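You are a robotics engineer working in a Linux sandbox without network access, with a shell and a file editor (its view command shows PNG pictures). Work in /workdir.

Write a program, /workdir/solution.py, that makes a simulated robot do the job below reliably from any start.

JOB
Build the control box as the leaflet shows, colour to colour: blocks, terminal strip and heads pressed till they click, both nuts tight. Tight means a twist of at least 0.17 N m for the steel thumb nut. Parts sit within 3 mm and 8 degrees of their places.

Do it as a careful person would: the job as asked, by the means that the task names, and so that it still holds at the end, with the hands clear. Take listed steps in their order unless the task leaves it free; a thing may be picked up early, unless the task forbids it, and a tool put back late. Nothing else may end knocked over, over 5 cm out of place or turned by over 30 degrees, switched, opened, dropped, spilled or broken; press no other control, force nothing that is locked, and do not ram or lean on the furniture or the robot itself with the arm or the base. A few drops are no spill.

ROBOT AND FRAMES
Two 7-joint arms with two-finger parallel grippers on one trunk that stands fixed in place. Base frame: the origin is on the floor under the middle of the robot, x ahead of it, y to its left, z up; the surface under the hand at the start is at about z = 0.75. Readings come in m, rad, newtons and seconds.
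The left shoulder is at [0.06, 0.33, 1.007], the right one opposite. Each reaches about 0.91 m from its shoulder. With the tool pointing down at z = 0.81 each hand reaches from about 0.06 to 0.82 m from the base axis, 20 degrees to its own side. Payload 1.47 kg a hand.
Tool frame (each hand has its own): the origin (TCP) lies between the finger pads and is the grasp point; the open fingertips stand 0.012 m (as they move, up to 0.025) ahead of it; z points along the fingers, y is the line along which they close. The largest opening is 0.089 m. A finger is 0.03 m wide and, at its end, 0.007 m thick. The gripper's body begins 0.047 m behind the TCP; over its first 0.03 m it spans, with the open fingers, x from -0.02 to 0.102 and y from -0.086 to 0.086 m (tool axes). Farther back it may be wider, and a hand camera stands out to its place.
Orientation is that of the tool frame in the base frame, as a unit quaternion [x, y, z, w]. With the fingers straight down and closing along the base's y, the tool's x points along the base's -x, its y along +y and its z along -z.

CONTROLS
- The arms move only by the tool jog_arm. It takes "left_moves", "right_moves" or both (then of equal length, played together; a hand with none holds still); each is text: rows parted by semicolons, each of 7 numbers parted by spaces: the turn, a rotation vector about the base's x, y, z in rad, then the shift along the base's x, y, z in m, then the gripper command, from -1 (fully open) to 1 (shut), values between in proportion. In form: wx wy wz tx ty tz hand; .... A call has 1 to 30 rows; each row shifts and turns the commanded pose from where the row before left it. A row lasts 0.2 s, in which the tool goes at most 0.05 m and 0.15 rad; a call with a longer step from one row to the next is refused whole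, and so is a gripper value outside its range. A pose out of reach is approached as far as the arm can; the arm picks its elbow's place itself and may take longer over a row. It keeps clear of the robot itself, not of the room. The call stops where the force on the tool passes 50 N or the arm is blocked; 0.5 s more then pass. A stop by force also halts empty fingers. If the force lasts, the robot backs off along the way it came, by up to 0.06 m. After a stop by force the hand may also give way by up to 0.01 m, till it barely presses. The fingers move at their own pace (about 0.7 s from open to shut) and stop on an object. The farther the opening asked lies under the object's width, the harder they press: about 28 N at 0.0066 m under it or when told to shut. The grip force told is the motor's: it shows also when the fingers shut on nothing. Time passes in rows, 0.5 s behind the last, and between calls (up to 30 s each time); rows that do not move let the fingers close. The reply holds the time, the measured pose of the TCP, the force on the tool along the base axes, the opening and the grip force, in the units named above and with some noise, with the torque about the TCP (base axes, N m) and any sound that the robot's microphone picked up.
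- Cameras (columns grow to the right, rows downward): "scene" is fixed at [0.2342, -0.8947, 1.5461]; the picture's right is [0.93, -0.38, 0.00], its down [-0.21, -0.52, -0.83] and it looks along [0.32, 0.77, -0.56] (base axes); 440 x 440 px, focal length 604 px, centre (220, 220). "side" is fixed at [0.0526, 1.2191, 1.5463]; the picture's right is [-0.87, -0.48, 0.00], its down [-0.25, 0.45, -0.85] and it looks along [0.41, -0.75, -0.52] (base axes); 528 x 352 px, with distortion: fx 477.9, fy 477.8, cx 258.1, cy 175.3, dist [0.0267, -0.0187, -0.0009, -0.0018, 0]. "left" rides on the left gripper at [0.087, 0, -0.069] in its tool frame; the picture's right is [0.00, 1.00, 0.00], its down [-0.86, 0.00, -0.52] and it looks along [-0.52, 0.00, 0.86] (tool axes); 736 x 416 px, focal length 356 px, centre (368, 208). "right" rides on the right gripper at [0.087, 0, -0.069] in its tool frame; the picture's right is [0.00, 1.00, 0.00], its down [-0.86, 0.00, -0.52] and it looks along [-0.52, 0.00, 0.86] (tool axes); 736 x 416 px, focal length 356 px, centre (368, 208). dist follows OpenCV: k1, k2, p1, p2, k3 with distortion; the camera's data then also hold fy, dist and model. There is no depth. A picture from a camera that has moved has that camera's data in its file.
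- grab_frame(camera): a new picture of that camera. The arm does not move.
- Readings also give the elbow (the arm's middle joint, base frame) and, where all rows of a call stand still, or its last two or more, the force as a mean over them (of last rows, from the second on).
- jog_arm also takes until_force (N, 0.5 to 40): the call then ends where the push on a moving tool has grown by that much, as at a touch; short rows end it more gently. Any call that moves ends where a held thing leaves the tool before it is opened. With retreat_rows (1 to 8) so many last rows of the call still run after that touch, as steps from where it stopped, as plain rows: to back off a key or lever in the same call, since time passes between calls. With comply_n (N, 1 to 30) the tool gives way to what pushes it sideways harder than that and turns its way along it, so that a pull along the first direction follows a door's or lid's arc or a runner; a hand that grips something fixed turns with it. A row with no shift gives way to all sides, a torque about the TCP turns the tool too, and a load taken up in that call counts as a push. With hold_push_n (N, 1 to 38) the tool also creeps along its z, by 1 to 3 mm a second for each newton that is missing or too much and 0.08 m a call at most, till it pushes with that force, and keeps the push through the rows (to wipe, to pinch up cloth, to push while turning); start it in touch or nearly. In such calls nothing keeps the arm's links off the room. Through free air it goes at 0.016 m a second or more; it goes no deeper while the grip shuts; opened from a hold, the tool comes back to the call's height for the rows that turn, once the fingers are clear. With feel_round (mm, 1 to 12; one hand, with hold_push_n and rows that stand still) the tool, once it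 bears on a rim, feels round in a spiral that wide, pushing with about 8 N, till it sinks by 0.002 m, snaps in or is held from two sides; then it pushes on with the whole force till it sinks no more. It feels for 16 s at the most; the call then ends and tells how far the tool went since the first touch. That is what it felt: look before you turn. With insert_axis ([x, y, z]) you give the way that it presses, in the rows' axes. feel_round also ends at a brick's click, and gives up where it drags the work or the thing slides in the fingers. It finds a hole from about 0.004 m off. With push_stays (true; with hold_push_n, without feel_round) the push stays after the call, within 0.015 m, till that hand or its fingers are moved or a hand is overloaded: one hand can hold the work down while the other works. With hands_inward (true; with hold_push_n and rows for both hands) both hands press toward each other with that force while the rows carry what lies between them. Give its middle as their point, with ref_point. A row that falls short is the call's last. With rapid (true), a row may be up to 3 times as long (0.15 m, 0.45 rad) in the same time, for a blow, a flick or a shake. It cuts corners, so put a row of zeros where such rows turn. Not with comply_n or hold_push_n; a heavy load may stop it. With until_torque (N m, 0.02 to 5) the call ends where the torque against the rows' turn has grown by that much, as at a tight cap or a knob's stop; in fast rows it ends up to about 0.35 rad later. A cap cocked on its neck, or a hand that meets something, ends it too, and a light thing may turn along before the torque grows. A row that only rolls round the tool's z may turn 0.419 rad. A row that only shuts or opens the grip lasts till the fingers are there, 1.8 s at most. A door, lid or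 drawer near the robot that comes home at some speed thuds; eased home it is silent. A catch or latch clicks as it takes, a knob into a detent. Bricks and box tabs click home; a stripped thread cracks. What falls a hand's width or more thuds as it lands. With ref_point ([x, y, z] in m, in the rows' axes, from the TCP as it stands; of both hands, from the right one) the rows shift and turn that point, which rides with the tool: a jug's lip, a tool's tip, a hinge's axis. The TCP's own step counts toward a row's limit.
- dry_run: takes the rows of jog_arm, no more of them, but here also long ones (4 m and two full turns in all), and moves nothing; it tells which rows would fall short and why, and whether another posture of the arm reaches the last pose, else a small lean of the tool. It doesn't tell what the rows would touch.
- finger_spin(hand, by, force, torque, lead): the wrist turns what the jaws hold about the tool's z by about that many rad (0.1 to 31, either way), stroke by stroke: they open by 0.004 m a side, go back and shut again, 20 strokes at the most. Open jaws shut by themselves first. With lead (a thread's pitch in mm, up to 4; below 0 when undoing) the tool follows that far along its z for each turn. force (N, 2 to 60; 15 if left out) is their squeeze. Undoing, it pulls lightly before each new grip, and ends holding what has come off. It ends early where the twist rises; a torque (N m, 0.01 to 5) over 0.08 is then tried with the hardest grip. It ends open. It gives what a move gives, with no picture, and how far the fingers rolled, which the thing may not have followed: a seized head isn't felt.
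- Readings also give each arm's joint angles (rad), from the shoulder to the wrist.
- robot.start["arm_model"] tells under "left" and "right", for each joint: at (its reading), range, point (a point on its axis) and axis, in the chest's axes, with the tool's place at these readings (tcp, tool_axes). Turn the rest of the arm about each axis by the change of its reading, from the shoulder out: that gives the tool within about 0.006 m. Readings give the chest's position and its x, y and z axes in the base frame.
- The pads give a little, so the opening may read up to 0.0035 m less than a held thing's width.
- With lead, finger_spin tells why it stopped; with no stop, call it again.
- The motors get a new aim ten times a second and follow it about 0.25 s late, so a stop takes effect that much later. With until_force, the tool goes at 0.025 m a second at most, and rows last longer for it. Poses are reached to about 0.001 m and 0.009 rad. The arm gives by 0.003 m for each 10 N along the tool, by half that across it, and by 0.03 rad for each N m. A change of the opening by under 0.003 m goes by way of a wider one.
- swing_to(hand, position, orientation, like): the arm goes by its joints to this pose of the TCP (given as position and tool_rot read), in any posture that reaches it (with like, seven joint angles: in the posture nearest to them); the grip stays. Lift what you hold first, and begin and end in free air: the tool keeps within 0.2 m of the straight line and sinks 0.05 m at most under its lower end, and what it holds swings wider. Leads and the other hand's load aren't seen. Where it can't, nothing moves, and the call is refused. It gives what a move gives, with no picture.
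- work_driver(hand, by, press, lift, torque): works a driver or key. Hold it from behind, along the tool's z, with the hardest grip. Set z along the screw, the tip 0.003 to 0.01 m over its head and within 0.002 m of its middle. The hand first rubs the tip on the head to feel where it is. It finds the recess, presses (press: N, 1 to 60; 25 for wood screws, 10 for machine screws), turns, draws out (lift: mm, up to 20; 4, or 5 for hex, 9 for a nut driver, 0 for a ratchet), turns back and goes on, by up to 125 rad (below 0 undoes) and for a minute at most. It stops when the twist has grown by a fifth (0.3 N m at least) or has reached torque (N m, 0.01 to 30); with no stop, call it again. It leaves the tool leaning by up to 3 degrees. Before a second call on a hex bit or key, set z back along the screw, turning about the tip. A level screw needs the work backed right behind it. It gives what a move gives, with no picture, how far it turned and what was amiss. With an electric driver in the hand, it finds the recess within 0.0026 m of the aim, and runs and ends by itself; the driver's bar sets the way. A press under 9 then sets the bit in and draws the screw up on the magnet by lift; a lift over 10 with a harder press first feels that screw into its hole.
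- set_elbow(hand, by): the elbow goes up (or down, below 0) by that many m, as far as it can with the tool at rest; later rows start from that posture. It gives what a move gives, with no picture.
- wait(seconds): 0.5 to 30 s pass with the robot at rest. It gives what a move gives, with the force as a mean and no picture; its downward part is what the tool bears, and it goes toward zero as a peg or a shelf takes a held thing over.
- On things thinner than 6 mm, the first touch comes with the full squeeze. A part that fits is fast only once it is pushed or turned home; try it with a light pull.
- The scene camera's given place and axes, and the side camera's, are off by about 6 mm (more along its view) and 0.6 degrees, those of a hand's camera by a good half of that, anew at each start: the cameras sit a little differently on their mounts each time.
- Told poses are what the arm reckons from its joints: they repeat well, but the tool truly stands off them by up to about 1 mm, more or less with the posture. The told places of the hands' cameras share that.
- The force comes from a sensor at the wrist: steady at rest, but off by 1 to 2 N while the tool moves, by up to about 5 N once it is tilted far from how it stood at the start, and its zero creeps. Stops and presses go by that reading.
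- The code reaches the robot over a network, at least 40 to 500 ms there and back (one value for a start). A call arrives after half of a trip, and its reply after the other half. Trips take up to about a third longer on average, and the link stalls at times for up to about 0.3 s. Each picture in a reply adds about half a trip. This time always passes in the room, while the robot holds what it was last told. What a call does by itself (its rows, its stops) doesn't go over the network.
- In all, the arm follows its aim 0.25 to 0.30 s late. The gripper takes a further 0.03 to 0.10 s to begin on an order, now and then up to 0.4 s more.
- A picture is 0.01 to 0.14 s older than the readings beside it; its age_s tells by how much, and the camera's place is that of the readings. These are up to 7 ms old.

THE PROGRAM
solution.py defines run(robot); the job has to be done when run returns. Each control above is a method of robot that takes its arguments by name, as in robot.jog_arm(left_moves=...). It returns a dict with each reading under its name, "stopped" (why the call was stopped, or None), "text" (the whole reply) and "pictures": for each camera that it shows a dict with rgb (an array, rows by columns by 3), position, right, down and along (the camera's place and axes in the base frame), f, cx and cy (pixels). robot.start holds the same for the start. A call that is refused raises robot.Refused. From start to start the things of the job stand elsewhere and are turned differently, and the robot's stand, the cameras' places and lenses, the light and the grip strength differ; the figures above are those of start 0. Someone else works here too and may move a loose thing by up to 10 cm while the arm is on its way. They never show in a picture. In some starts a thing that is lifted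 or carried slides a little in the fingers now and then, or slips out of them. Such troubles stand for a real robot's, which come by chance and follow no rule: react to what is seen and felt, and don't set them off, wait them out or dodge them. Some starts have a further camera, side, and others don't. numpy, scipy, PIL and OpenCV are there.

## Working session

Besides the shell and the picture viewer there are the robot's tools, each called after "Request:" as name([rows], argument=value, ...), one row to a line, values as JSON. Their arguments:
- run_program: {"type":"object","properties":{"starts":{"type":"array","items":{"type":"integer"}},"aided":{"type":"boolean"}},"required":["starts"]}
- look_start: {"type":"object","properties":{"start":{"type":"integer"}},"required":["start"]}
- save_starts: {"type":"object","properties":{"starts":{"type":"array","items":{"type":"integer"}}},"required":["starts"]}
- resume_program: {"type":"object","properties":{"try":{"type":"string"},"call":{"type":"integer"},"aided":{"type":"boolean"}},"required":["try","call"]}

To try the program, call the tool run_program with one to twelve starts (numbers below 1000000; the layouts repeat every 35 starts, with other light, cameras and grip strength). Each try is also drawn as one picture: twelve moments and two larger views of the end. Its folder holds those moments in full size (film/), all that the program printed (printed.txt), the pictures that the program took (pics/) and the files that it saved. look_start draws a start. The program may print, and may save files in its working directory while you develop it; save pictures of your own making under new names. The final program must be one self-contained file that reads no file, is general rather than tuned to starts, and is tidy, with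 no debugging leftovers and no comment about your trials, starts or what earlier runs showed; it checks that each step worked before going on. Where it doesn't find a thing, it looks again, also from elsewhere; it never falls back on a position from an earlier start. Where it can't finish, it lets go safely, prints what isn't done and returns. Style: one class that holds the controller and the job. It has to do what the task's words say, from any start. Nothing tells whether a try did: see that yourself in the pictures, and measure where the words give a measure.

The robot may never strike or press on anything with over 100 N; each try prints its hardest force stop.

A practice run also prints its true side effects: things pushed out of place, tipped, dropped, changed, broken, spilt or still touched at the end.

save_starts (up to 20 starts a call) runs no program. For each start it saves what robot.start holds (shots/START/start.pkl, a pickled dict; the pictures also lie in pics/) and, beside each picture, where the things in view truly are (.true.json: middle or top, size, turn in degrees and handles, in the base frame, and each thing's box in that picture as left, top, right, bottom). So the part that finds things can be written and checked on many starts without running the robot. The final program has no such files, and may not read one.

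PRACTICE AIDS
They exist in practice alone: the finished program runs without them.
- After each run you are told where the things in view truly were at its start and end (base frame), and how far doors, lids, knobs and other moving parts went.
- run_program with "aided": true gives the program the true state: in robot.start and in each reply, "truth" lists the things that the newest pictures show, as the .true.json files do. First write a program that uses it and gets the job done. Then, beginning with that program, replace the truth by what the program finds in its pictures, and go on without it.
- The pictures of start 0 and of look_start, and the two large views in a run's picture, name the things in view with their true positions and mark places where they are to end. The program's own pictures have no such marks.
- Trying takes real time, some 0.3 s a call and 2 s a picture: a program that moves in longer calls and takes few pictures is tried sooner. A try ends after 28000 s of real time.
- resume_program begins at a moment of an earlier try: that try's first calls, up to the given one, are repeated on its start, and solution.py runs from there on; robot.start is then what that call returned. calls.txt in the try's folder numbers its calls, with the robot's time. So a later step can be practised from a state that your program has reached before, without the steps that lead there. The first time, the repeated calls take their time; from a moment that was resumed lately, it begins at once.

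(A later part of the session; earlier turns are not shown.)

```bash
cd /workdir && ls && wc -l src/*.py && cat mk.sh
```

```text
__pycache__
dev
lib0.py
lib1.py
mk.sh
mont.py
pics
runs
shots
solution.py
src
start0
tr.py
vw.py
  149 src/a_geom.py
  115 src/b_parts.py
  156 src/c_vision.py
  283 src/d_find.py
  196 src/e_room.py
  751 src/f_job.py
 1650 total
#!/bin/bash
# mk.sh [final | DROP probability] : build solution.py (with the dev logging wrapper unless 'final')
cd /workdir; cat src/*.py > solution.py; [ "$1" = final ] || sed "s/^DROP = 0.0/DROP = ${1:-0.0}/" dev/wrap.py >> solution.py; python -m py_compile solution.py; wc -l solution.py
```

```bash
cd /workdir && cat src/a_geom.py src/b_parts.py
```

```text
"""Builds the push-button control box of the leaflet with two arms and their hand cameras.

Every part is a small mesh. Parts are found by colour, and their poses are measured by
fitting the meshes' edges to the hand cameras' pictures: on the table, in the fingers and
on the box. Poses are 4 x 4 matrices in metres; the meshes are written down in millimetres.
"""
from itertools import product
from types import SimpleNamespace as Record

import cv2
import numpy as np
from scipy import ndimage
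from scipy.spatial import ConvexHull
from scipy.spatial.transform import Rotation

MM = 0.001
TABLE = 0.75
MAT_TOP = TABLE + 3 * MM
HANDS = ("left", "right")
UP = np.array([0.0, 0.0, 1.0])


# ---------------------------------------------------------------- poses

def wrap(angle):
    return (angle + np.pi) % (2 * np.pi) - np.pi


def unit(v):
    return v / np.maximum(np.linalg.norm(v, axis=-1, keepdims=True), 1e-12)


def shift(x=0.0, y=0.0, z=0.0):
    pose = np.eye(4)
    pose[:3, 3] = x, y, z
    return pose


def turn(x=0.0, y=0.0, z=0.0):
    pose = np.eye(4)
    pose[:3, :3] = cv2.Rodrigues(np.array([x, y, z], float))[0]
    return pose


def inverse(pose):
    back = np.eye(4)
    back[:3, :3] = pose[:3, :3].T
    back[:3, 3] = -pose[:3, 3] @ pose[:3, :3]
    return back


def carry(pose, points):
    return np.asarray(points) @ pose[:3, :3].T + pose[:3, 3]


def heading(pose):
    """Direction of the pose's x axis on the table, taken from its level y axis."""
    return np.arctan2(-pose[0, 1], pose[1, 1])


def tilt(pose):
    return np.arccos(np.clip(pose[2, 2], -1, 1))


def quarters_of(pose):
    """By how many quarter turns a part is tipped: 0 upright, 1 on its side, 2 upside down."""
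    return round(tilt(pose) / (np.pi / 2))


def level(pose, height):
    return shift(pose[0, 3], pose[1, 3], height) @ turn(z=heading(pose))


def raised(pose, by):
    return shift(z=by) @ pose


def step_between(a, b):
    """Turn and shift, along the axes that both poses are given in, that lead from a to b."""
    return np.r_[Rotation.from_matrix(b[:3, :3] @ a[:3, :3].T).as_rotvec(), b[:3, 3] - a[:3, 3]]


def apart(a, b):
    """Distance of two poses along the table."""
    return np.hypot(a[0, 3] - b[0, 3], a[1, 3] - b[1, 3])


def stepped(pose, step):
    moved = turn(*step[:3]) @ pose
    moved[:3, 3] = pose[:3, 3] + step[3:]
    return moved


# ---------------------------------------------------------------- meshes

MAT, BLACK, GREY, RED, GREEN, BLUE, ORANGE, YELLOW, STEEL, ANY = range(10)


def loft(rings, colour, place=np.eye(4)):
    """A closed surface through rings of corners (mm), with sample points along its edges."""
    rings = carry(place, np.array(rings, float)) * MM
    ahead = np.roll(rings, -1, axis=1)
    quads = np.stack([rings[:-1], ahead[:-1], ahead[1:], rings[1:]], axis=2)
    normals = unit(np.cross(quads[:, :, 2] - quads[:, :, 0], quads[:, :, 3] - quads[:, :, 1]))
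    start = np.concatenate([rings[:-1], rings[:-1]]).reshape(-1, 3)
    run = np.concatenate([ahead[:-1], rings[1:]]).reshape(-1, 3) - start
    one = np.concatenate([normals, normals]).reshape(-1, 3)
    other = np.concatenate([np.roll(normals, 1, 0), np.roll(normals, 1, 1)]).reshape(-1, 3)
    length = np.linalg.norm(run, axis=1)
    count = np.ceil(length / np.clip(length / 60, 1.6 * MM, None) - 0.4).clip(1).astype(int)
    count[(length < 0.1 * MM) | ((one * other).sum(1) > 0.9999)] = 0
    edge = np.repeat(np.arange(len(count)), count)
    along = np.concatenate([(np.arange(n) + 0.5) / max(n, 1) for n in count])
    return Record(quads=quads.reshape(-1, 4, 3), normals=normals.reshape(-1, 3),
                  colours=np.full(normals.size // 3, colour),
                  points=start[edge] + run[edge] * along[:, None], tangents=unit(run[edge]),
                  sides=np.stack([one[edge], other[edge]], axis=1))


def turned(profile, colour, place=np.eye(4), corners=32):
    """A body of revolution from its (radius, height) profile."""
    angles = np.arange(corners) * 2 * np.pi / corners
    circle = np.c_[np.cos(angles), np.sin(angles), np.zeros(corners)]
    return loft([circle * r + UP * z for r, z in profile], colour, place)


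def boxed(profile, colour, place=np.eye(4)):
    """A body with oblong sections from its (length, width, height) profile."""
    square = np.array([[1, 1, 0], [-1, 1, 0], [-1, -1, 0], [1, -1, 0]]) / 2
    return loft([square * [x, y, 0] + UP * z for x, y, z in profile], colour, place)


def brick(x, y, low, high, colour, place=np.eye(4)):
    return boxed([(0, 0, low), (x, y, low), (x, y, high), (0, 0, high)], colour, place)


def fence(x, y, wall, low, high, colour, place=np.eye(4)):
    inner = x - 2 * wall, y - 2 * wall
    return boxed([(*inner, low), (x, y, low), (x, y, high), (*inner, high), (*inner, low)],
                 colour, place)


def tube(inner, outer, low, high, colour, place=np.eye(4), corners=32):
    return turned([(inner, low), (outer, low), (outer, high), (inner, high), (inner, low)],
                  colour, place, corners)


def joined(*meshes):
    return Record(**{key: np.concatenate([getattr(m, key) for m in meshes]) for key in vars(meshes[0])})


# ---------------------------------------------------------------- the kit

PITCH, STUD = 52, 97
STATIONS = {RED: -PITCH, GREEN: 0, BLUE: PITCH}
ROUND = 24


def kind_of(name, colour, mesh, grip, ways, rests, entry=0, grip_x=0, grip_top=None, short=0, clicks=False):
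    """A kind of part. It looks the same when turned in so many ways, and has so many faces to rest on.

    grip, grip_top and grip_x bound where the pads go. Coming down, the part first meets the
    box at entry over its seat, and it is let go at short over it. These lengths are in mm.
    """
    corners = mesh.quads.reshape(-1, 3)
    hull = corners[ConvexHull(corners).vertices]
    cloud = mesh.points[np.unique((mesh.points / (3 * MM)).round(), axis=0, return_index=True)[1]]
    return Record(name=name, colour=colour, mesh=mesh, hull=hull, cloud=cloud, high=hull.max(0), ways=ways, rests=rests,
                  grip=grip * MM, grip_x=grip_x * MM, grip_top=grip_top * MM if grip_top else hull[:, 2].max(),
                  entry=entry * MM, short=short * MM, clicks=clicks)


def dome(radius, low, high):
    return [(radius * np.cos(a), low + (high - low) * np.sin(a)) for a in np.linspace(0, np.pi / 2, 6)]


def terminals(x, y, z, colour, pitch, heights):
    """A chamfered block with three screw heads or buttons on top."""
    body = boxed([(0, 0, 0), (x - 2, y - 2, 0), (x, y, 1), (x, y, z - 1), (x - 2, y - 2, z), (0, 0, z)], colour)
    return joined(body, *[tube(0, 2.85, z, z + height, GREY, shift(y=pitch * (index - 1)), 12)
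                          for index, height in enumerate(heights)])


BASE = kind_of("base", BLACK, joined(
    fence(240, 58, 3.2, 0, 24, BLACK), brick(235, 53, 0, 8, BLACK), brick(5, 17, 7, 25, ANY, shift(118.4)),
    *[fence(26.4, 34.4, 2.5, 8, 16, colour, shift(x)) for colour, x in STATIONS.items()],
    fence(20.4, 38.4, 2.5, 8, 16, ORANGE, shift(PITCH / 2)),
    *[turned([(0, 8), (3, 8), (3, 62), (2.2, 63), (0, 63)], STEEL, shift(x), 16) for x in (-STUD, STUD)],
    *[tube(0, 6, 8, 16, BLACK, shift(x), 16) for x in (-STUD, STUD)]),
    grip=7, grip_top=24, ways=1, rests=1)
COVER = kind_of("cover", YELLOW, joined(
    brick(240, 58, 0, 30, YELLOW), *[tube(8.5, 12, 30, 50, colour, shift(x)) for colour, x in STATIONS.items()]),
    grip=12, grip_top=30, ways=1, rests=1, entry=12)
BLOCKS = {colour: kind_of(f"{name} block", colour, terminals(20, 28.2, 34.1, colour, 9.2, (0.8, 1.8, 0.8)),
                          grip=19, grip_top=33, ways=2, rests=4, entry=8, clicks=True)
          for name, colour in (("red", RED), ("green", GREEN), ("blue", BLUE))}
STRIP = kind_of("terminal strip", ORANGE, terminals(14, 32.2, 32, ORANGE, 10.2, (0.8, 0.8, 0.8)),
                grip=19, grip_top=31, ways=2, rests=4, entry=8, clicks=True)
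GLAND = kind_of("cable gland", GREY, joined(
    brick(3.1, 22.2, 0, 15.5, GREY, shift(-15)), brick(10.1, 22.2, 0, 15.5, GREY, shift(-3.7)),
    brick(6, 14, 4, 15.7, ANY, shift(-11.1)),
    turned([(0, 1.4), (7.8, 1.4), (7.8, 13), (4.6, 16.2), (0, 16.2)], GREY, shift(z=7.7) @ turn(y=np.pi / 2), 24)),
    grip=3, grip_x=7.5, ways=1, rests=4, entry=17)
NUT = kind_of("thumb nut", GREY,
              turned([(3.2, 0), (6.1, 0), (6.1, 4.3), (11.9, 4.3), (11.9, 15.4), (3.2, 15.4), (3.2, 0)], STEEL),
              grip=4.5, ways=ROUND, rests=3, entry=9, short=6)
COLLAR = kind_of("collar", BLACK, turned([(13.5, 0), (19.6, 0), (20.1, 0.5), (20.1, 9.5), (13.5, 9.5), (12.8, 8.8),
                                          (12.8, 0.9), (13.5, 0)], BLACK), grip=2.5, ways=ROUND, rests=2, entry=20)
PLUNGER = kind_of("plunger", GREY, turned([(0, 0), (6, 0), (7, 1), (7, 39), (6, 40), (0, 40)], GREY, corners=24),
                  grip=27, ways=ROUND, rests=2, entry=30, short=6)
LAMP = kind_of("pilot lamp", YELLOW, joined(
    turned([(0, 0), (6, 0), (6.9, 1), (6.9, 25.5), (0, 25.5)], STEEL, corners=24),
    turned([(0, 25.5), (6.9, 25.5)] + dome(6.9, 34, 41), YELLOW, corners=24)),
    grip=26, grip_top=36, ways=ROUND, rests=2, entry=30, short=7)
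HEADS = {colour: kind_of(name, colour, turned([(0, 9), (12.5, 9), (12.5, 0), (15.7, 0)] + profile, colour),
                         grip=grip, grip_top=top, ways=ROUND, rests=3, entry=9, clicks=True)
         for name, colour, grip, top, profile in (
             ("mushroom head", RED, 15, 31, [(15.7, 21.6), (19.9, 21.6), (19.8, 30.7), (16.5, 33.2), (0, 34)]),
             ("start head", GREEN, 8, 24, [(15.7, 24), (14.5, 25), (0, 25.3)]),
             ("lamp lens", BLUE, 6, 20, dome(15.7, 19, 33.7)))}

# The leaflet's steps: what goes where, in the frame of the base.
STEPS = [(kind, shift(x * MM, 0, z * MM)) for kind, x, z in (
    [(BLOCKS[colour], x, 8) for colour, x in STATIONS.items()]
    + [(GLAND, 129.5, 7.5), (STRIP, PITCH / 2, 8), (COVER, 0, 24), (NUT, -STUD, 54), (NUT, STUD, 54)]
    + [(COLLAR, x, 54) for x in STATIONS.values()]
    + [(PLUNGER, STATIONS[RED], 44), (PLUNGER, STATIONS[GREEN], 44), (LAMP, STATIONS[BLUE], 44)]
    + [(HEADS[colour], x, 65) for colour, x in STATIONS.items()])]


# ---------------------------------------------------------------- the hand

OPEN = 0.089
CAMERA = shift(0.0868, 0, -0.0694) @ turn(y=-0.5436) @ turn(z=np.pi / 2)


def tip_of(gap):
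    """How far the fingertips stand ahead of the TCP; they swing on links of 55 mm."""
    return np.sqrt(0.055 ** 2 - (gap / 2 - 0.009) ** 2) - 0.030


def finger_mesh(gap):
    outline = [(14.9, -38), (14.9, -2.7), (13.9, -0.4), (11.6, 0.6)]
    outline += [(-x, z) for x, z in outline[::-1]]
    pad = [[(x * k, y, (z + 20) * k - 20) for x, z in outline] for k, y in ((0, 2.15), (1, 2.15), (1, -0.1), (0, -0.1))]
    pieces = []
    for side in (0, np.pi):
        at = turn(z=side) @ shift(0, 0.5034 * gap / MM, tip_of(gap) / MM - 2)
        pieces += [loft(pad, BLACK, at), brick(30.5, 4.9, -40, 0, BLACK, at @ shift(y=4.6)),
                   brick(14.6, 9, -45, -9.3, BLACK, at @ shift(y=9.5)),
                   boxed([(0, 0, -62), (36, 60, -62), (34, 30, -36), (0, 0, -36)], ANY, at @ shift(y=17))]
    return joined(*pieces)


def hand_boxes(gap):
    """Boxes round one half of the hand (y > 0), each as its lowest and highest corner."""
    half, tip = gap / 2 / MM, tip_of(gap) / MM
    return MM * np.array([[(-15, half, tip - 40), (15, half + 7, tip)],
                          [(-8, half, tip - 40), (8, half + 14, tip - 10)],
                          [(-17, half, -47), (17, half + 28, tip - 36)],
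                          [(-20, -20, -80), (20, half + 45, tip - 50)],
                          [(-22, -50, -80), (104, 50, -47)],
                          [(-46, -55, -125), (118, 55, -60)],
                          [(-50, -50, -290), (50, 50, -80)]])
```

```bash
cd /workdir && cat src/c_vision.py src/d_find.py
```

```text
# ---------------------------------------------------------------- pictures

MAT_RGB = np.array([117.0, 150.0, 128.0])

# How well a pixel of each class (column) speaks for a face of each colour (row).
LOOKS_LIKE = np.eye(10)
LOOKS_LIKE[ANY] = 1
LOOKS_LIKE[STEEL, [MAT, BLACK, GREY]] = 0.4, 0.4, 1
LOOKS_LIKE[GREY, [MAT, BLACK]] = 0.3
LOOKS_LIKE[BLACK, [MAT, GREY]] = 0.1, 0.6
LOOKS_LIKE[ORANGE, [RED, YELLOW]] = LOOKS_LIKE[[RED, YELLOW], ORANGE] = 0.3
LOOKS_LIKE[GREEN, MAT] = LOOKS_LIKE[BLUE, GREY] = LOOKS_LIKE[[RED, GREEN, BLUE], BLACK] = 0.2


def pixels_of(view, points):
    """Pixels of points given in the camera's frame."""
    return points[..., :2] / np.maximum(points[..., 2:], 1e-4) * view.focal + view.centre


def rays_of(view, pixels):
    return np.c_[(pixels - view.centre) / view.focal, np.ones(len(pixels))]


def in_picture(view, pixels, margin=0):
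    size = np.array(view.image.shape[1::-1])
    return ((pixels >= margin) & (pixels <= size - 1 - margin)).all(-1)


def facing(view, bodies):
    """The faces of (mesh, pose) bodies that the camera may see, in the camera's frame."""
    back = inverse(view.pose)
    quads = np.concatenate([carry(back @ pose, mesh.quads) for mesh, pose in bodies])
    normals = np.concatenate([mesh.normals @ (back @ pose)[:3, :3].T for mesh, pose in bodies])
    colours = np.concatenate([mesh.colours for mesh, _ in bodies])
    owners = np.concatenate([np.full(len(mesh.colours), i) for i, (mesh, _) in enumerate(bodies)])
    offsets = (normals * quads[:, 0]).sum(1)
    keep = (offsets < 0) & (quads[:, :, 2].min(1) > 0.005)
    return Record(corners=pixels_of(view, quads[keep]), normals=normals[keep], offsets=offsets[keep],
                  colours=colours[keep], owners=owners[keep])


def cast(view, faces, pixels):
    """Depth, colour, body number and index of the nearest face at each pixel."""
    depth, nearest = np.full(len(pixels), np.inf), np.full(len(pixels), -1)
    low, high = faces.corners.min(1), faces.corners.max(1)
    near = np.flatnonzero(((high >= pixels.min(0, initial=np.inf)) & (low <= pixels.max(0, initial=0))).all(1))
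    u, v = pixels[:, :1], pixels[:, 1:]
    ray, face = np.nonzero((u >= low[near, 0]) & (u <= high[near, 0]) & (v >= low[near, 1]) & (v <= high[near, 1]))
    face = near[face]
    a = faces.corners[face] - pixels[ray, None]
    b = np.roll(a, -1, axis=1)
    inside = (a[..., 0] * b[..., 1] - a[..., 1] * b[..., 0] <= 1e-9).all(1)
    ray, face = ray[inside], face[inside]
    hit = faces.offsets[face] / np.minimum((faces.normals[face] * rays_of(view, pixels[ray])).sum(1), -1e-9)
    order = np.argsort(-hit)
    order = order[carry(view.pose, rays_of(view, pixels[ray[order]]) * hit[order, None])[:, 2] > MAT_TOP - 1e-5]
    depth[ray[order]], nearest[ray[order]] = hit[order], face[order]
    return depth, np.r_[faces.colours, ANY][nearest], np.r_[faces.owners, -1][nearest], nearest


def make_view(picture, position, gap, mount):
    """A hand camera's picture, balanced on the bench mat's colour, with a colour class for each pixel."""
    tool = shift(*position)
    axes = np.c_[picture["right"], picture["down"], picture["along"]]
    tool[:3, :3] = Rotation.from_matrix(axes @ CAMERA[:3, :3].T).as_matrix()
    raw = np.asarray(picture["rgb"], np.float32)
    coarse = cv2.GaussianBlur(raw, (0, 0), 2.0)[::4, ::4].reshape(-1, 3) + 1
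    red, blue = np.log(coarse[:, [0, 2]] / coarse[:, 1:2]).T
    mat = (red < -0.13) & (red > -0.5) & (blue < 0.0) & (blue > -0.4) & (coarse[:, 1] > 50)
    gain = MAT_RGB / np.median(coarse[mat], axis=0) if mat.sum() > 100 else np.ones(3)
    image = raw * gain.astype(np.float32)
    return Record(tool=tool, pose=tool @ mount, fingers=(finger_mesh(gap), tool), focal=picture["f"], credit=0,
                  centre=np.array([picture["cx"], picture["cy"]]) - 0.5,
                  image=cv2.GaussianBlur(image, (0, 0), 0.6), classes=classify(cv2.GaussianBlur(image, (0, 0), 0.8)))


def lenient(view):
    """The view with some credit for edges of any colour, as shade and gloss change a part's own."""
    return Record(**{**vars(view), "credit": 0.3})


def classify(image):
    hue, saturation, value = np.moveaxis(cv2.cvtColor(image, cv2.COLOR_RGB2HSV), 2, 0)
    vivid = saturation * value / (value + 12)
    greenish = (image[..., 1] - 0.6 * image[..., 0] - 0.4 * image[..., 2]) / (value + 5)
    classes = np.where(greenish > 0.105, MAT, GREY).astype(np.uint8)
    classes[value < np.where(classes == MAT, 58, 80)] = BLACK
    for colour, low, high, least in ((RED, -40, 15.5, 0.33), (ORANGE, 15.5, 33, 0.4), (YELLOW, 33, 70, 0.4),
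                                     (GREEN, 75, 165, 0.36), (BLUE, 195, 250, 0.3)):
        classes[((hue - low) % 360 < high - low) & (vivid > least)] = colour
    return classes


def visible_edges(view, bodies, most=500):
    """The first body's edge points that the camera sees, with the colours expected on both sides."""
    mesh, pose = bodies[0]
    local = inverse(view.pose) @ pose
    above_mat = carry(inverse(pose), np.maximum(carry(pose, mesh.points), [-np.inf, -np.inf, MAT_TOP]))
    points = carry(local, above_mat)
    sides = mesh.sides @ local[:3, :3].T
    front = (sides * points[:, None]).sum(2) < 0
    outline = front[:, 0] != front[:, 1]
    crease = front.all(1) & ((sides[:, 0] * sides[:, 1]).sum(1) < 0.3)
    pixels = pixels_of(view, points)
    index = np.flatnonzero((outline | crease) & in_picture(view, pixels, 4) & (points[:, 2] > 0.02))
    index = index[::len(index) // (2 * most) + 1]
    pixels, points = pixels[index], points[index]
    along = unit(pixels_of(view, points + mesh.tangents[index] @ local[:3, :3].T * 1e-4) - pixels)
    across = along[:, ::-1] * [1, -1]
    outward = pixels_of(view, points + sides[index].sum(1) * 1e-4) - pixels
    across[(across * outward).sum(1) < 0] *= -1
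    probes = np.concatenate([pixels + across * d for d in (-0.001, -1.5, 0.4, 2.5)])
    depth, colour, owner, _ = (a.reshape(4, -1) for a in cast(view, facing(view, bodies), probes))
    keep = (depth[0] > points[:, 2] - 0.7 * MM) & (owner[1] == 0)
    keep &= (owner[3] == 0) | (depth[3] > points[:, 2] - 3 * MM)
    keep &= (colour[1] != ANY) & (colour[2] == colour[3]) & (colour[0] == colour[1])
    return Record(points=above_mat[index[keep]], pixels=pixels[keep], across=across[keep],
                  inner=colour[1, keep], outer=colour[3, keep])


def match_edges(view, bodies, reach):
    """Looks across each visible edge, up to reach pixels each way, for the edge in the picture."""
    edges = visible_edges(view, bodies)
    count = len(edges.points)
    if not count:
        return Record(**vars(edges), found=edges.pixels, weight=np.zeros(0), border=np.zeros(0, bool))
    steps = np.arange(-reach - 3, reach + 3.1, 0.5)
    lines = (edges.pixels[:, None] + edges.across[:, None] * steps[:, None]).astype(np.float32)
    along = (edges.across[:, None, ::-1] * [1, -1]).astype(np.float32)
    profile = sum(cv2.remap(view.image, lines + along * d, None, cv2.INTER_CUBIC, borderMode=cv2.BORDER_REPLICATE)
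                  for d in (-1, 0, 1)) / 3
    classes = cv2.remap(view.classes, lines, None, cv2.INTER_NEAREST, borderMode=cv2.BORDER_REPLICATE)
    slope = np.linalg.norm(np.gradient(profile, 0.5, axis=1), axis=2)
    like = ndimage.uniform_filter1d(LOOKS_LIKE[edges.inner[:, None], classes], 3, axis=1)
    same = ndimage.uniform_filter1d((edges.inner[:, None] == classes) * 1.0, 3, axis=1)
    border = edges.inner != edges.outer
    beyond = np.where(border[:, None], 1 - np.roll(same, -5, axis=1), np.roll(like, -3, axis=1))
    fitting = np.maximum(np.roll(like, 3, axis=1) * beyond, view.credit)
    peak = (slope >= np.roll(slope, 1, axis=1)) & (slope > np.roll(slope, -1, axis=1)) & (abs(steps) <= reach)
    clear = np.clip((slope - 2.0) / 6.0, 0, 1) * fitting * peak
    best = np.argmax(clear * slope ** 0.7 * np.exp(-0.7 * (steps / reach) ** 2), axis=1).clip(1, len(steps) - 2)
    row = np.arange(count)
    before, top, after = (slope[row, best + d] for d in (-1, 0, 1))
    offset = steps[best] + 0.25 * np.clip((after - before) / np.maximum(2 * top - before - after, 1e-6), -1, 1)
    return Record(**vars(edges), found=edges.pixels + edges.across * offset[:, None],
                  weight=clear[row, best] * np.where(border, 1.0, 0.4), border=border)


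def edge_errors(view, pose, edges):
    """Pixel errors of matched edges, the edge points and the errors' gradients, in the camera's frame."""
    points = carry(inverse(view.pose) @ pose, edges.points)
    errors = ((pixels_of(view, points) - edges.found) * edges.across).sum(1)
    gradient = np.c_[edges.across, -(edges.across * points[:, :2]).sum(1) / points[:, 2]]
    return errors, points, gradient * view.focal / points[:, 2:]


# ---------------------------------------------------------------- measuring and finding

# How far a pose may be from its guess: turns about x, y, z, then shifts along them.
STANDING = np.array([0.002, 0.002, 0.3, 0.02, 0.02, 0.0004])
KNOWN = np.array([0.001, 0.001, 0.003, 0.0004, 0.0004, 0.0003])
SEATED = np.array([0.03, 0.03, 0.03, 0.0005, 0.0005, 0.003])
GRIPPED = np.array([0.01, 0.01, 0.01, 0.001, 0.0004, 0.0001])
SLID = np.array([0.03, 0.1, 0.02, 0.002, 0.0006, 0.002])
FREE = np.array([0.2, 0.2, 0.2, 0.01, 0.01, 0.01])

RESTS = [np.eye(4), turn(y=np.pi / 2), turn(x=np.pi / 2), turn(y=-np.pi / 2), turn(x=-np.pi / 2), turn(y=np.pi)]


def robust_step(slopes, errors, weight, state, reach):
    """Least-squares step that discounts stray edges, for a state whose prior spread is one."""
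    step = np.zeros(len(state))
    for scale in (reach, reach / 2, reach / 4, reach / 5):
        trust = weight / (1 + ((errors + slopes @ step) / scale) ** 2)
        step = -np.linalg.solve(slopes.T @ (slopes * trust[:, None]) + np.eye(len(state)),
                                slopes.T @ (trust * errors) + state)
    return step


def fit_mount(views):
    """Where the camera truly sits on the tool, from pictures of the fingers at several openings."""
    spread, state = np.array([0.005] * 3 + [0.003] * 3), np.zeros(6)
    for reach in (24, 12, 6, 3, 2, 2):
        terms = []
        for view in views:
            view.pose = view.tool @ CAMERA @ stepped(np.eye(4), state * spread)
            edges = match_edges(view, [view.fingers], reach)
            errors, points, gradient = edge_errors(view, view.tool, edges)
            terms.append((-np.c_[np.cross(points, gradient), gradient] * spread, errors, edges.weight))
        state += robust_step(*map(np.concatenate, zip(*terms)), state, reach)
    return CAMERA @ stepped(np.eye(4), state * spread)


def pose_slopes(view, pose, edges):
    """Pixel errors of matched edges, and how they change with a turn and a shift of the pose."""
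    errors, _, gradient = edge_errors(view, pose, edges)
    gradient = gradient @ view.pose[:3, :3].T
    return errors, np.c_[np.cross(edges.points @ pose[:3, :3].T, gradient), gradient]


def fit_views(scenes, kind, guess, spread=STANDING, reaches=(12, 6, 3, 2), axes=np.eye(3)):
    """Moves a part from the guess onto its edges in some views, each with the bodies that may hide it.

    Tells the pose, how many outline points are in sight, and the share of them that was found.
    """
    basis, state, pose = np.kron(np.eye(2), axes) * spread, np.zeros(6), guess
    if kind.ways == ROUND:
        basis[:3] -= np.outer(guess[:3, 2], guess[:3, 2] @ basis[:3])
    for reach in reaches:
        terms = []
        for view, others in scenes:
            edges = match_edges(view, [(kind.mesh, pose), view.fingers] + others, reach)
            terms.append((*pose_slopes(view, pose, edges), edges.weight, edges.border))
        errors, slopes, weight, border = map(np.concatenate, zip(*terms))
        step = robust_step(slopes @ basis, errors, weight, state, reach)
        state += step
        pose = stepped(guess, basis @ state)
    found = np.minimum(weight * 4, 1) * np.exp(-0.5 * (errors + slopes @ basis @ step) ** 2)
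    return Record(kind=kind, pose=pose, seen=border.sum(), support=found[border].sum() / (border.sum() + 5),
                  counts=np.array([found[border].sum(), border.sum(), found[~border].sum(), (~border).sum()]))


def fit_pose(view, kind, guess, others, *settings):
    return fit_views([(view, others)], kind, guess, *settings)


def doubt(view, bodies, point):
    """How uncertain a point on the first body would be if that body were measured in this view."""
    edges = visible_edges(view, bodies)
    slopes = pose_slopes(view, bodies[0][1], Record(**vars(edges), found=edges.pixels))[1]
    slopes = slopes[edges.inner != edges.outer] * STANDING
    lever = np.c_[np.cross(np.eye(3), point - bodies[0][1][:3, 3]).T, np.eye(3)][:2] * STANDING
    return np.sqrt(np.trace(lever @ np.linalg.solve(slopes.T @ slopes + np.eye(6), lever.T)))


def painted(view, quads, margin):
    """The pixels on some faces, or within a margin of them."""
    mask = np.zeros_like(view.classes)
    for corners in quads:
        cv2.fillConvexPoly(mask, corners.round().astype(np.int32), 1)
    return cv2.dilate(mask, np.ones((2 * margin + 1,) * 2)) > 0


def cleaned(view, mask):
    """A mask without specks, pinholes and the fingers."""
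    mask = (mask & ~painted(view, facing(view, [view.fingers]).corners, 2)).astype(np.uint8)
    return cv2.morphologyEx(cv2.morphologyEx(mask, cv2.MORPH_OPEN, np.ones((3, 3))), cv2.MORPH_CLOSE, np.ones((3, 3)))


def patches(view, colour):
    """Outlines of the picture's patches of one colour."""
    outlines = cv2.findContours(cleaned(view, view.classes == colour), cv2.RETR_LIST, cv2.CHAIN_APPROX_SIMPLE)[0]
    return [cv2.convexHull(o).astype(np.float32) for o in outlines if cv2.contourArea(o, True) < -30]


def odd_patches(view, kind, others):
    """The patches of about a part's colours and size that the other bodies do not account for, best first."""
    faces = facing(view, [view.fingers] + others)
    dark = painted(view, faces.corners[faces.colours == BLACK], 3) & (view.image.max(2) < 115)
    known, shown = dark & (view.classes == GREY), np.zeros_like(dark)
    for colour in (YELLOW, GREY) if kind is LAMP else (kind.colour,):
        shown |= view.classes == colour
        known |= (view.classes == colour) & painted(view, faces.corners[LOOKS_LIKE[faces.colours, colour] == 1], 3)
    regions = ndimage.label(cleaned(view, shown))[0] * cleaned(view, shown & ~known)
    found = []
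    for region in np.flatnonzero(np.bincount(regions.ravel()) > 40)[1:]:
        outline = cv2.convexHull(np.argwhere(regions == region)[:, ::-1].astype(np.float32))
        spot = on_level(view, middle_of(outline), TABLE + 0.02)
        size = cv2.contourArea(outline) * (carry(inverse(view.pose), spot)[2] / view.focal) ** 2
        found.append(Record(outline=outline, spot=spot, cost=abs(np.log(5.5 * size / ConvexHull(kind.hull).area))))
    return sorted((patch for patch in found if patch.cost < 1.3), key=cost_of)


def middle_of(outline):
    moments = cv2.moments(outline)
    return np.array([moments["m10"], moments["m01"]]) / max(moments["m00"], 1e-6)


def on_level(view, pixel, height):
    ray = view.pose[:3, :3] @ rays_of(view, pixel[None])[0]
    return view.pose[:3, 3] + ray * (height - view.pose[2, 3]) / min(ray[2], -0.1)


def guesses(view, kind, patch, height):
    """The upright poses at a height in which a part would best cover a patch."""
    corners = kind.mesh.quads[np.isin(kind.mesh.colours, (kind.colour, STEEL) if kind is NUT else kind.colour)]
    corners = np.unique(corners.reshape(-1, 3), axis=0)
    middle = (corners.min(0) + corners.max(0)) / 2 + UP * height
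    spot = on_level(view, middle_of(patch), middle[2])
    scored = []
    for yaw in [0] if kind.ways == ROUND else np.arange(0, 360 // kind.ways, 5 if kind.high[0] > 0.1 else 15):
        pose = shift(*spot[:2], height) @ turn(z=np.radians(yaw)) @ shift(*-middle[:2])
        outline = cv2.convexHull(pixels_of(view, carry(inverse(view.pose) @ pose, corners)).astype(np.float32))
        areas = cv2.contourArea(outline), cv2.contourArea(patch)
        if not 0.15 < areas[1] / max(areas[0], 1) < 3:
            break
        shared = cv2.intersectConvexConvex(outline, patch)[0]
        miss = spot - on_level(view, middle_of(outline), middle[2])
        scored.append((shared / (sum(areas) - shared), shift(*miss) @ pose))
    overlap = np.array([score for score, _ in scored])
    peaks = np.flatnonzero((overlap >= np.roll(overlap, 1)) & (overlap >= np.roll(overlap, -1)) & (overlap > 0.35))
    return [scored[i][1] for i in peaks if overlap[i] > 0.85 * overlap.max()]


def sightings(view, kind, others=(), height=TABLE):
    """Every place where a part of this kind seems to stand in the picture."""
    found = []
    for patch in patches(view, kind.colour):
        reach = int(np.clip(np.sqrt(cv2.contourArea(patch)) / 5, 6, 20))
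        fits = [fit_pose(view, kind, guess, list(others), STANDING, (reach, reach // 2, 3, 2))
                for guess in guesses(view, kind, patch, height)]
        found += [fit for fit in fits if fit.support > 0.4]
    return found


def tumbles(kind):
    """Orientations that come near any in which a fallen part may lie."""
    step, most = (0.1, 0.45) if kind.high[0] > 0.1 else (np.pi / 8, np.pi / 2 if kind.rests == 2 and kind is not LAMP else np.pi)
    for tip in np.arange(0, most + 0.01, step):
        for toward in np.linspace(0, 2 * np.pi, int(2 * np.pi * np.sin(tip) / step) + 1, endpoint=False):
            for spin in np.arange(0, 2 * np.pi / kind.ways, step):
                yield turn(z=toward) @ turn(y=tip) @ turn(z=spin)


def likeness(view, bodies, window):
    """How well the first body's colours match the picture, and how well shaded bodies account for a window of it."""
    faces = facing(view, bodies)
    _, colour, owner, face = cast(view, faces, window)
    u, v = window.astype(int).T
    shape, rest = np.c_[np.ones(len(u)), faces.normals[face], window - window.mean(0)], np.sqrt(view.image[v, u])
    groups = 10 * owner + np.where(colour == ANY, GREY, colour)
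    for group in np.unique(groups):
        chosen = groups == group
        terms = shape[chosen][:, :1 if chosen.sum() < 30 else None]
        rest[chosen] -= terms @ np.linalg.lstsq(terms, rest[chosen], rcond=None)[0]
    return LOOKS_LIKE[colour, view.classes[v, u]][owner == 0].sum() / ((owner == 0).sum() + 5), -np.log(rest.std() + 1e-3)


def overlap(view, patch, kind, pose):
    outline = cv2.convexHull(pixels_of(view, carry(inverse(view.pose) @ pose, kind.hull)).astype(np.float32))
    shared = cv2.intersectConvexConvex(outline, patch)[0]
    return shared / (cv2.contourArea(outline) + cv2.contourArea(patch) - shared)


def likeliest(sighted, kind, poses, count):
    """So many of the poses, all turned differently, that best cover the patches sighted."""
    chosen, axes = [], slice(2 if kind.ways == ROUND else 0, 3)
    for pose in sorted(poses, key=lambda pose: -sum(overlap(view, patch, kind, pose) for view, patch in sighted)):
        if len(chosen) < count and all(abs((pose * other)[:3, axes].sum(0)).min() < 0.9 for other in chosen):
            chosen.append(pose)
    return chosen


def fit_anyhow(scenes, kind, line):
    """The pose of a part that may lie in any way near a line of points, from several views."""
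    def fitted(guess, spread, reaches):
        return fit_views(scenes, kind, guess, spread, reaches)

    def judged(guess, spread):
        fit = fit_views([(lenient(view), others) for view, others in scenes], kind, guess, spread, (4, 3, 2))
        alone = [fit_pose(lenient(view), kind, fit.pose, others, KNOWN, (2,)) for view, others in scenes]
        seen = [other.seen + 1 for other in alone]
        alike, shading = np.average([likeness(view, [(kind.mesh, other.pose), view.fingers] + others, window)
                                     for other, (view, others), window in zip(alone, scenes, windows)], 0, seen)
        support = np.average([other.support for other in alone], weights=seen)
        covers = np.mean([overlap(view, patch, kind, fit.pose) for view, patch in sighted])
        fit.terms = np.r_[support, fit.support, alike, shading, covers, spread is STANDING, sum(other.counts for other in alone)]
        fit.score = support + fit.support + alike + shading + 0.2 * (spread is STANDING)
        fit.support = min(support, alike)
        return fit

    sighted = []
    for view, others in scenes:
        trace = pixels_of(view, carry(inverse(view.pose), line))
        sighted += [(view, patch.outline) for patch in odd_patches(view, kind, others)
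                    if any(cv2.pointPolygonTest(patch.outline, pixel.tolist(), True) > -12 for pixel in trace)][:1]
    if len(sighted) < 2:
        return Record(support=0)
    rays = [unit(view.pose[:3, :3] @ rays_of(view, middle_of(patch)[None])[0]) for view, patch in sighted]
    across = [np.eye(3) - np.outer(ray, ray) for ray in rays]
    middle = np.linalg.solve(sum(across), sum(a @ view.pose[:3, 3] for a, (view, _) in zip(across, sighted)))
    scenes = [(view, [(mesh, pose) for mesh, pose in others
                      if abs(carry(pose, mesh.points) - middle).max(1).min() < kind.high[0] + 0.04]) for view, others in scenes]
    centre, windows = shift(z=kind.high[2] / 2), []
    for view, _ in scenes:
        square = np.mgrid[-1:1:50j, -1:1:50j, 0:1].reshape(3, -1).T * np.linalg.norm(kind.high - centre[:3, 3])
        pixels = pixels_of(view, carry(inverse(view.pose), middle) + square).round()
        windows.append(pixels.clip(0, np.array(view.image.shape[1::-1]) - 1))
    flips = [np.eye(4)] + [centre @ turn(*np.pi * axis) @ inverse(centre) for axis in np.eye(3)[:3 if kind.ways == 1 else 1]]
    fits = []
    for rest in RESTS[:2 if kind.ways == ROUND else 3]:
        poses = [shift(*middle) @ turn(z=yaw) @ rest @ inverse(centre) for yaw in np.arange(36) * np.pi / 18]
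        poses = [raised(pose, TABLE - carry(pose, kind.hull)[:, 2].min()) for pose in poses]
        fits += [judged(fitted(pose @ flip, STANDING, (12, 6, 4)).pose, STANDING)
                 for pose in likeliest(sighted, kind, poses, 3 if kind.ways == ROUND else 2) for flip in flips]
    poses = [shift(*middle) @ way @ inverse(centre) for way in tumbles(kind)]
    rough = [fitted(pose @ flip, FREE, (16, 10, 6, 4))
             for pose in likeliest(sighted, kind, poses, 8) for flip in flips[:2 if kind.ways == ROUND else 1]]
    rough = sorted(rough, key=lambda fit: -fit.support)[:2] + [max(fits, key=lambda fit: fit.score)]
    fits += [judged(fitted(fit.pose @ flip, FREE, (8, 5)).pose, FREE) for fit in rough for flip in flips]
    best = max(fits, key=lambda fit: fit.score)
    best.all = fits
    return best


def spine(kind, pose):
    """Points along a part such that discs round them, of the radius told, cover it on the table."""
    if kind.high[0] > 0.1:
        return carry(pose, np.outer(np.linspace(-0.1, 0.1, 9), (1, 0, 0)))[:, :2], 0.035
    corners = carry(pose, kind.hull)[:, :2]
    middle = (corners.min(0) + corners.max(0)) / 2
    return middle[None], np.linalg.norm(corners - middle, axis=1).max()


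def overlapping(one, other, share=0.75):
    (a, ra), (b, rb) = spine(one.kind, one.pose), spine(other.kind, other.pose)
    return np.linalg.norm(a[:, None] - b, axis=2).min() < share * (ra + rb)


def find_kit(views):
    """The parts of the kit that the pictures show, each where most of them agree."""
    wanted = [BASE] + [kind for kind, _ in STEPS]
    candidates = []
    for kind in {kind.name: kind for kind in wanted}.values():
        seen = [sightings(view, kind) for view in views]
        for fit in sum(seen, []):
            agreeing = [max([other.support for other in fits if apart(fit.pose, other.pose) < 0.005
                             and (kind.ways == ROUND or np.cos(kind.ways * (heading(fit.pose) - heading(other.pose))) > 0.9)],
                            default=0) for fits in seen]
            score = sum(max(support - 0.5, 0) for support in sorted(agreeing)[-3:]) + 0.1 * fit.support
            candidates.append(Record(kind=kind, pose=fit.pose, seat=None, lost=False, score=score))
    things = []
    for thing in sorted(candidates, key=lambda thing: -thing.score):
        needed = sum(kind is thing.kind for kind in wanted) - sum(other.kind is thing.kind for other in things)
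        if needed and thing.score > 0.36 and not any(overlapping(thing, other) for other in things):
            things.append(thing)
    return things
```

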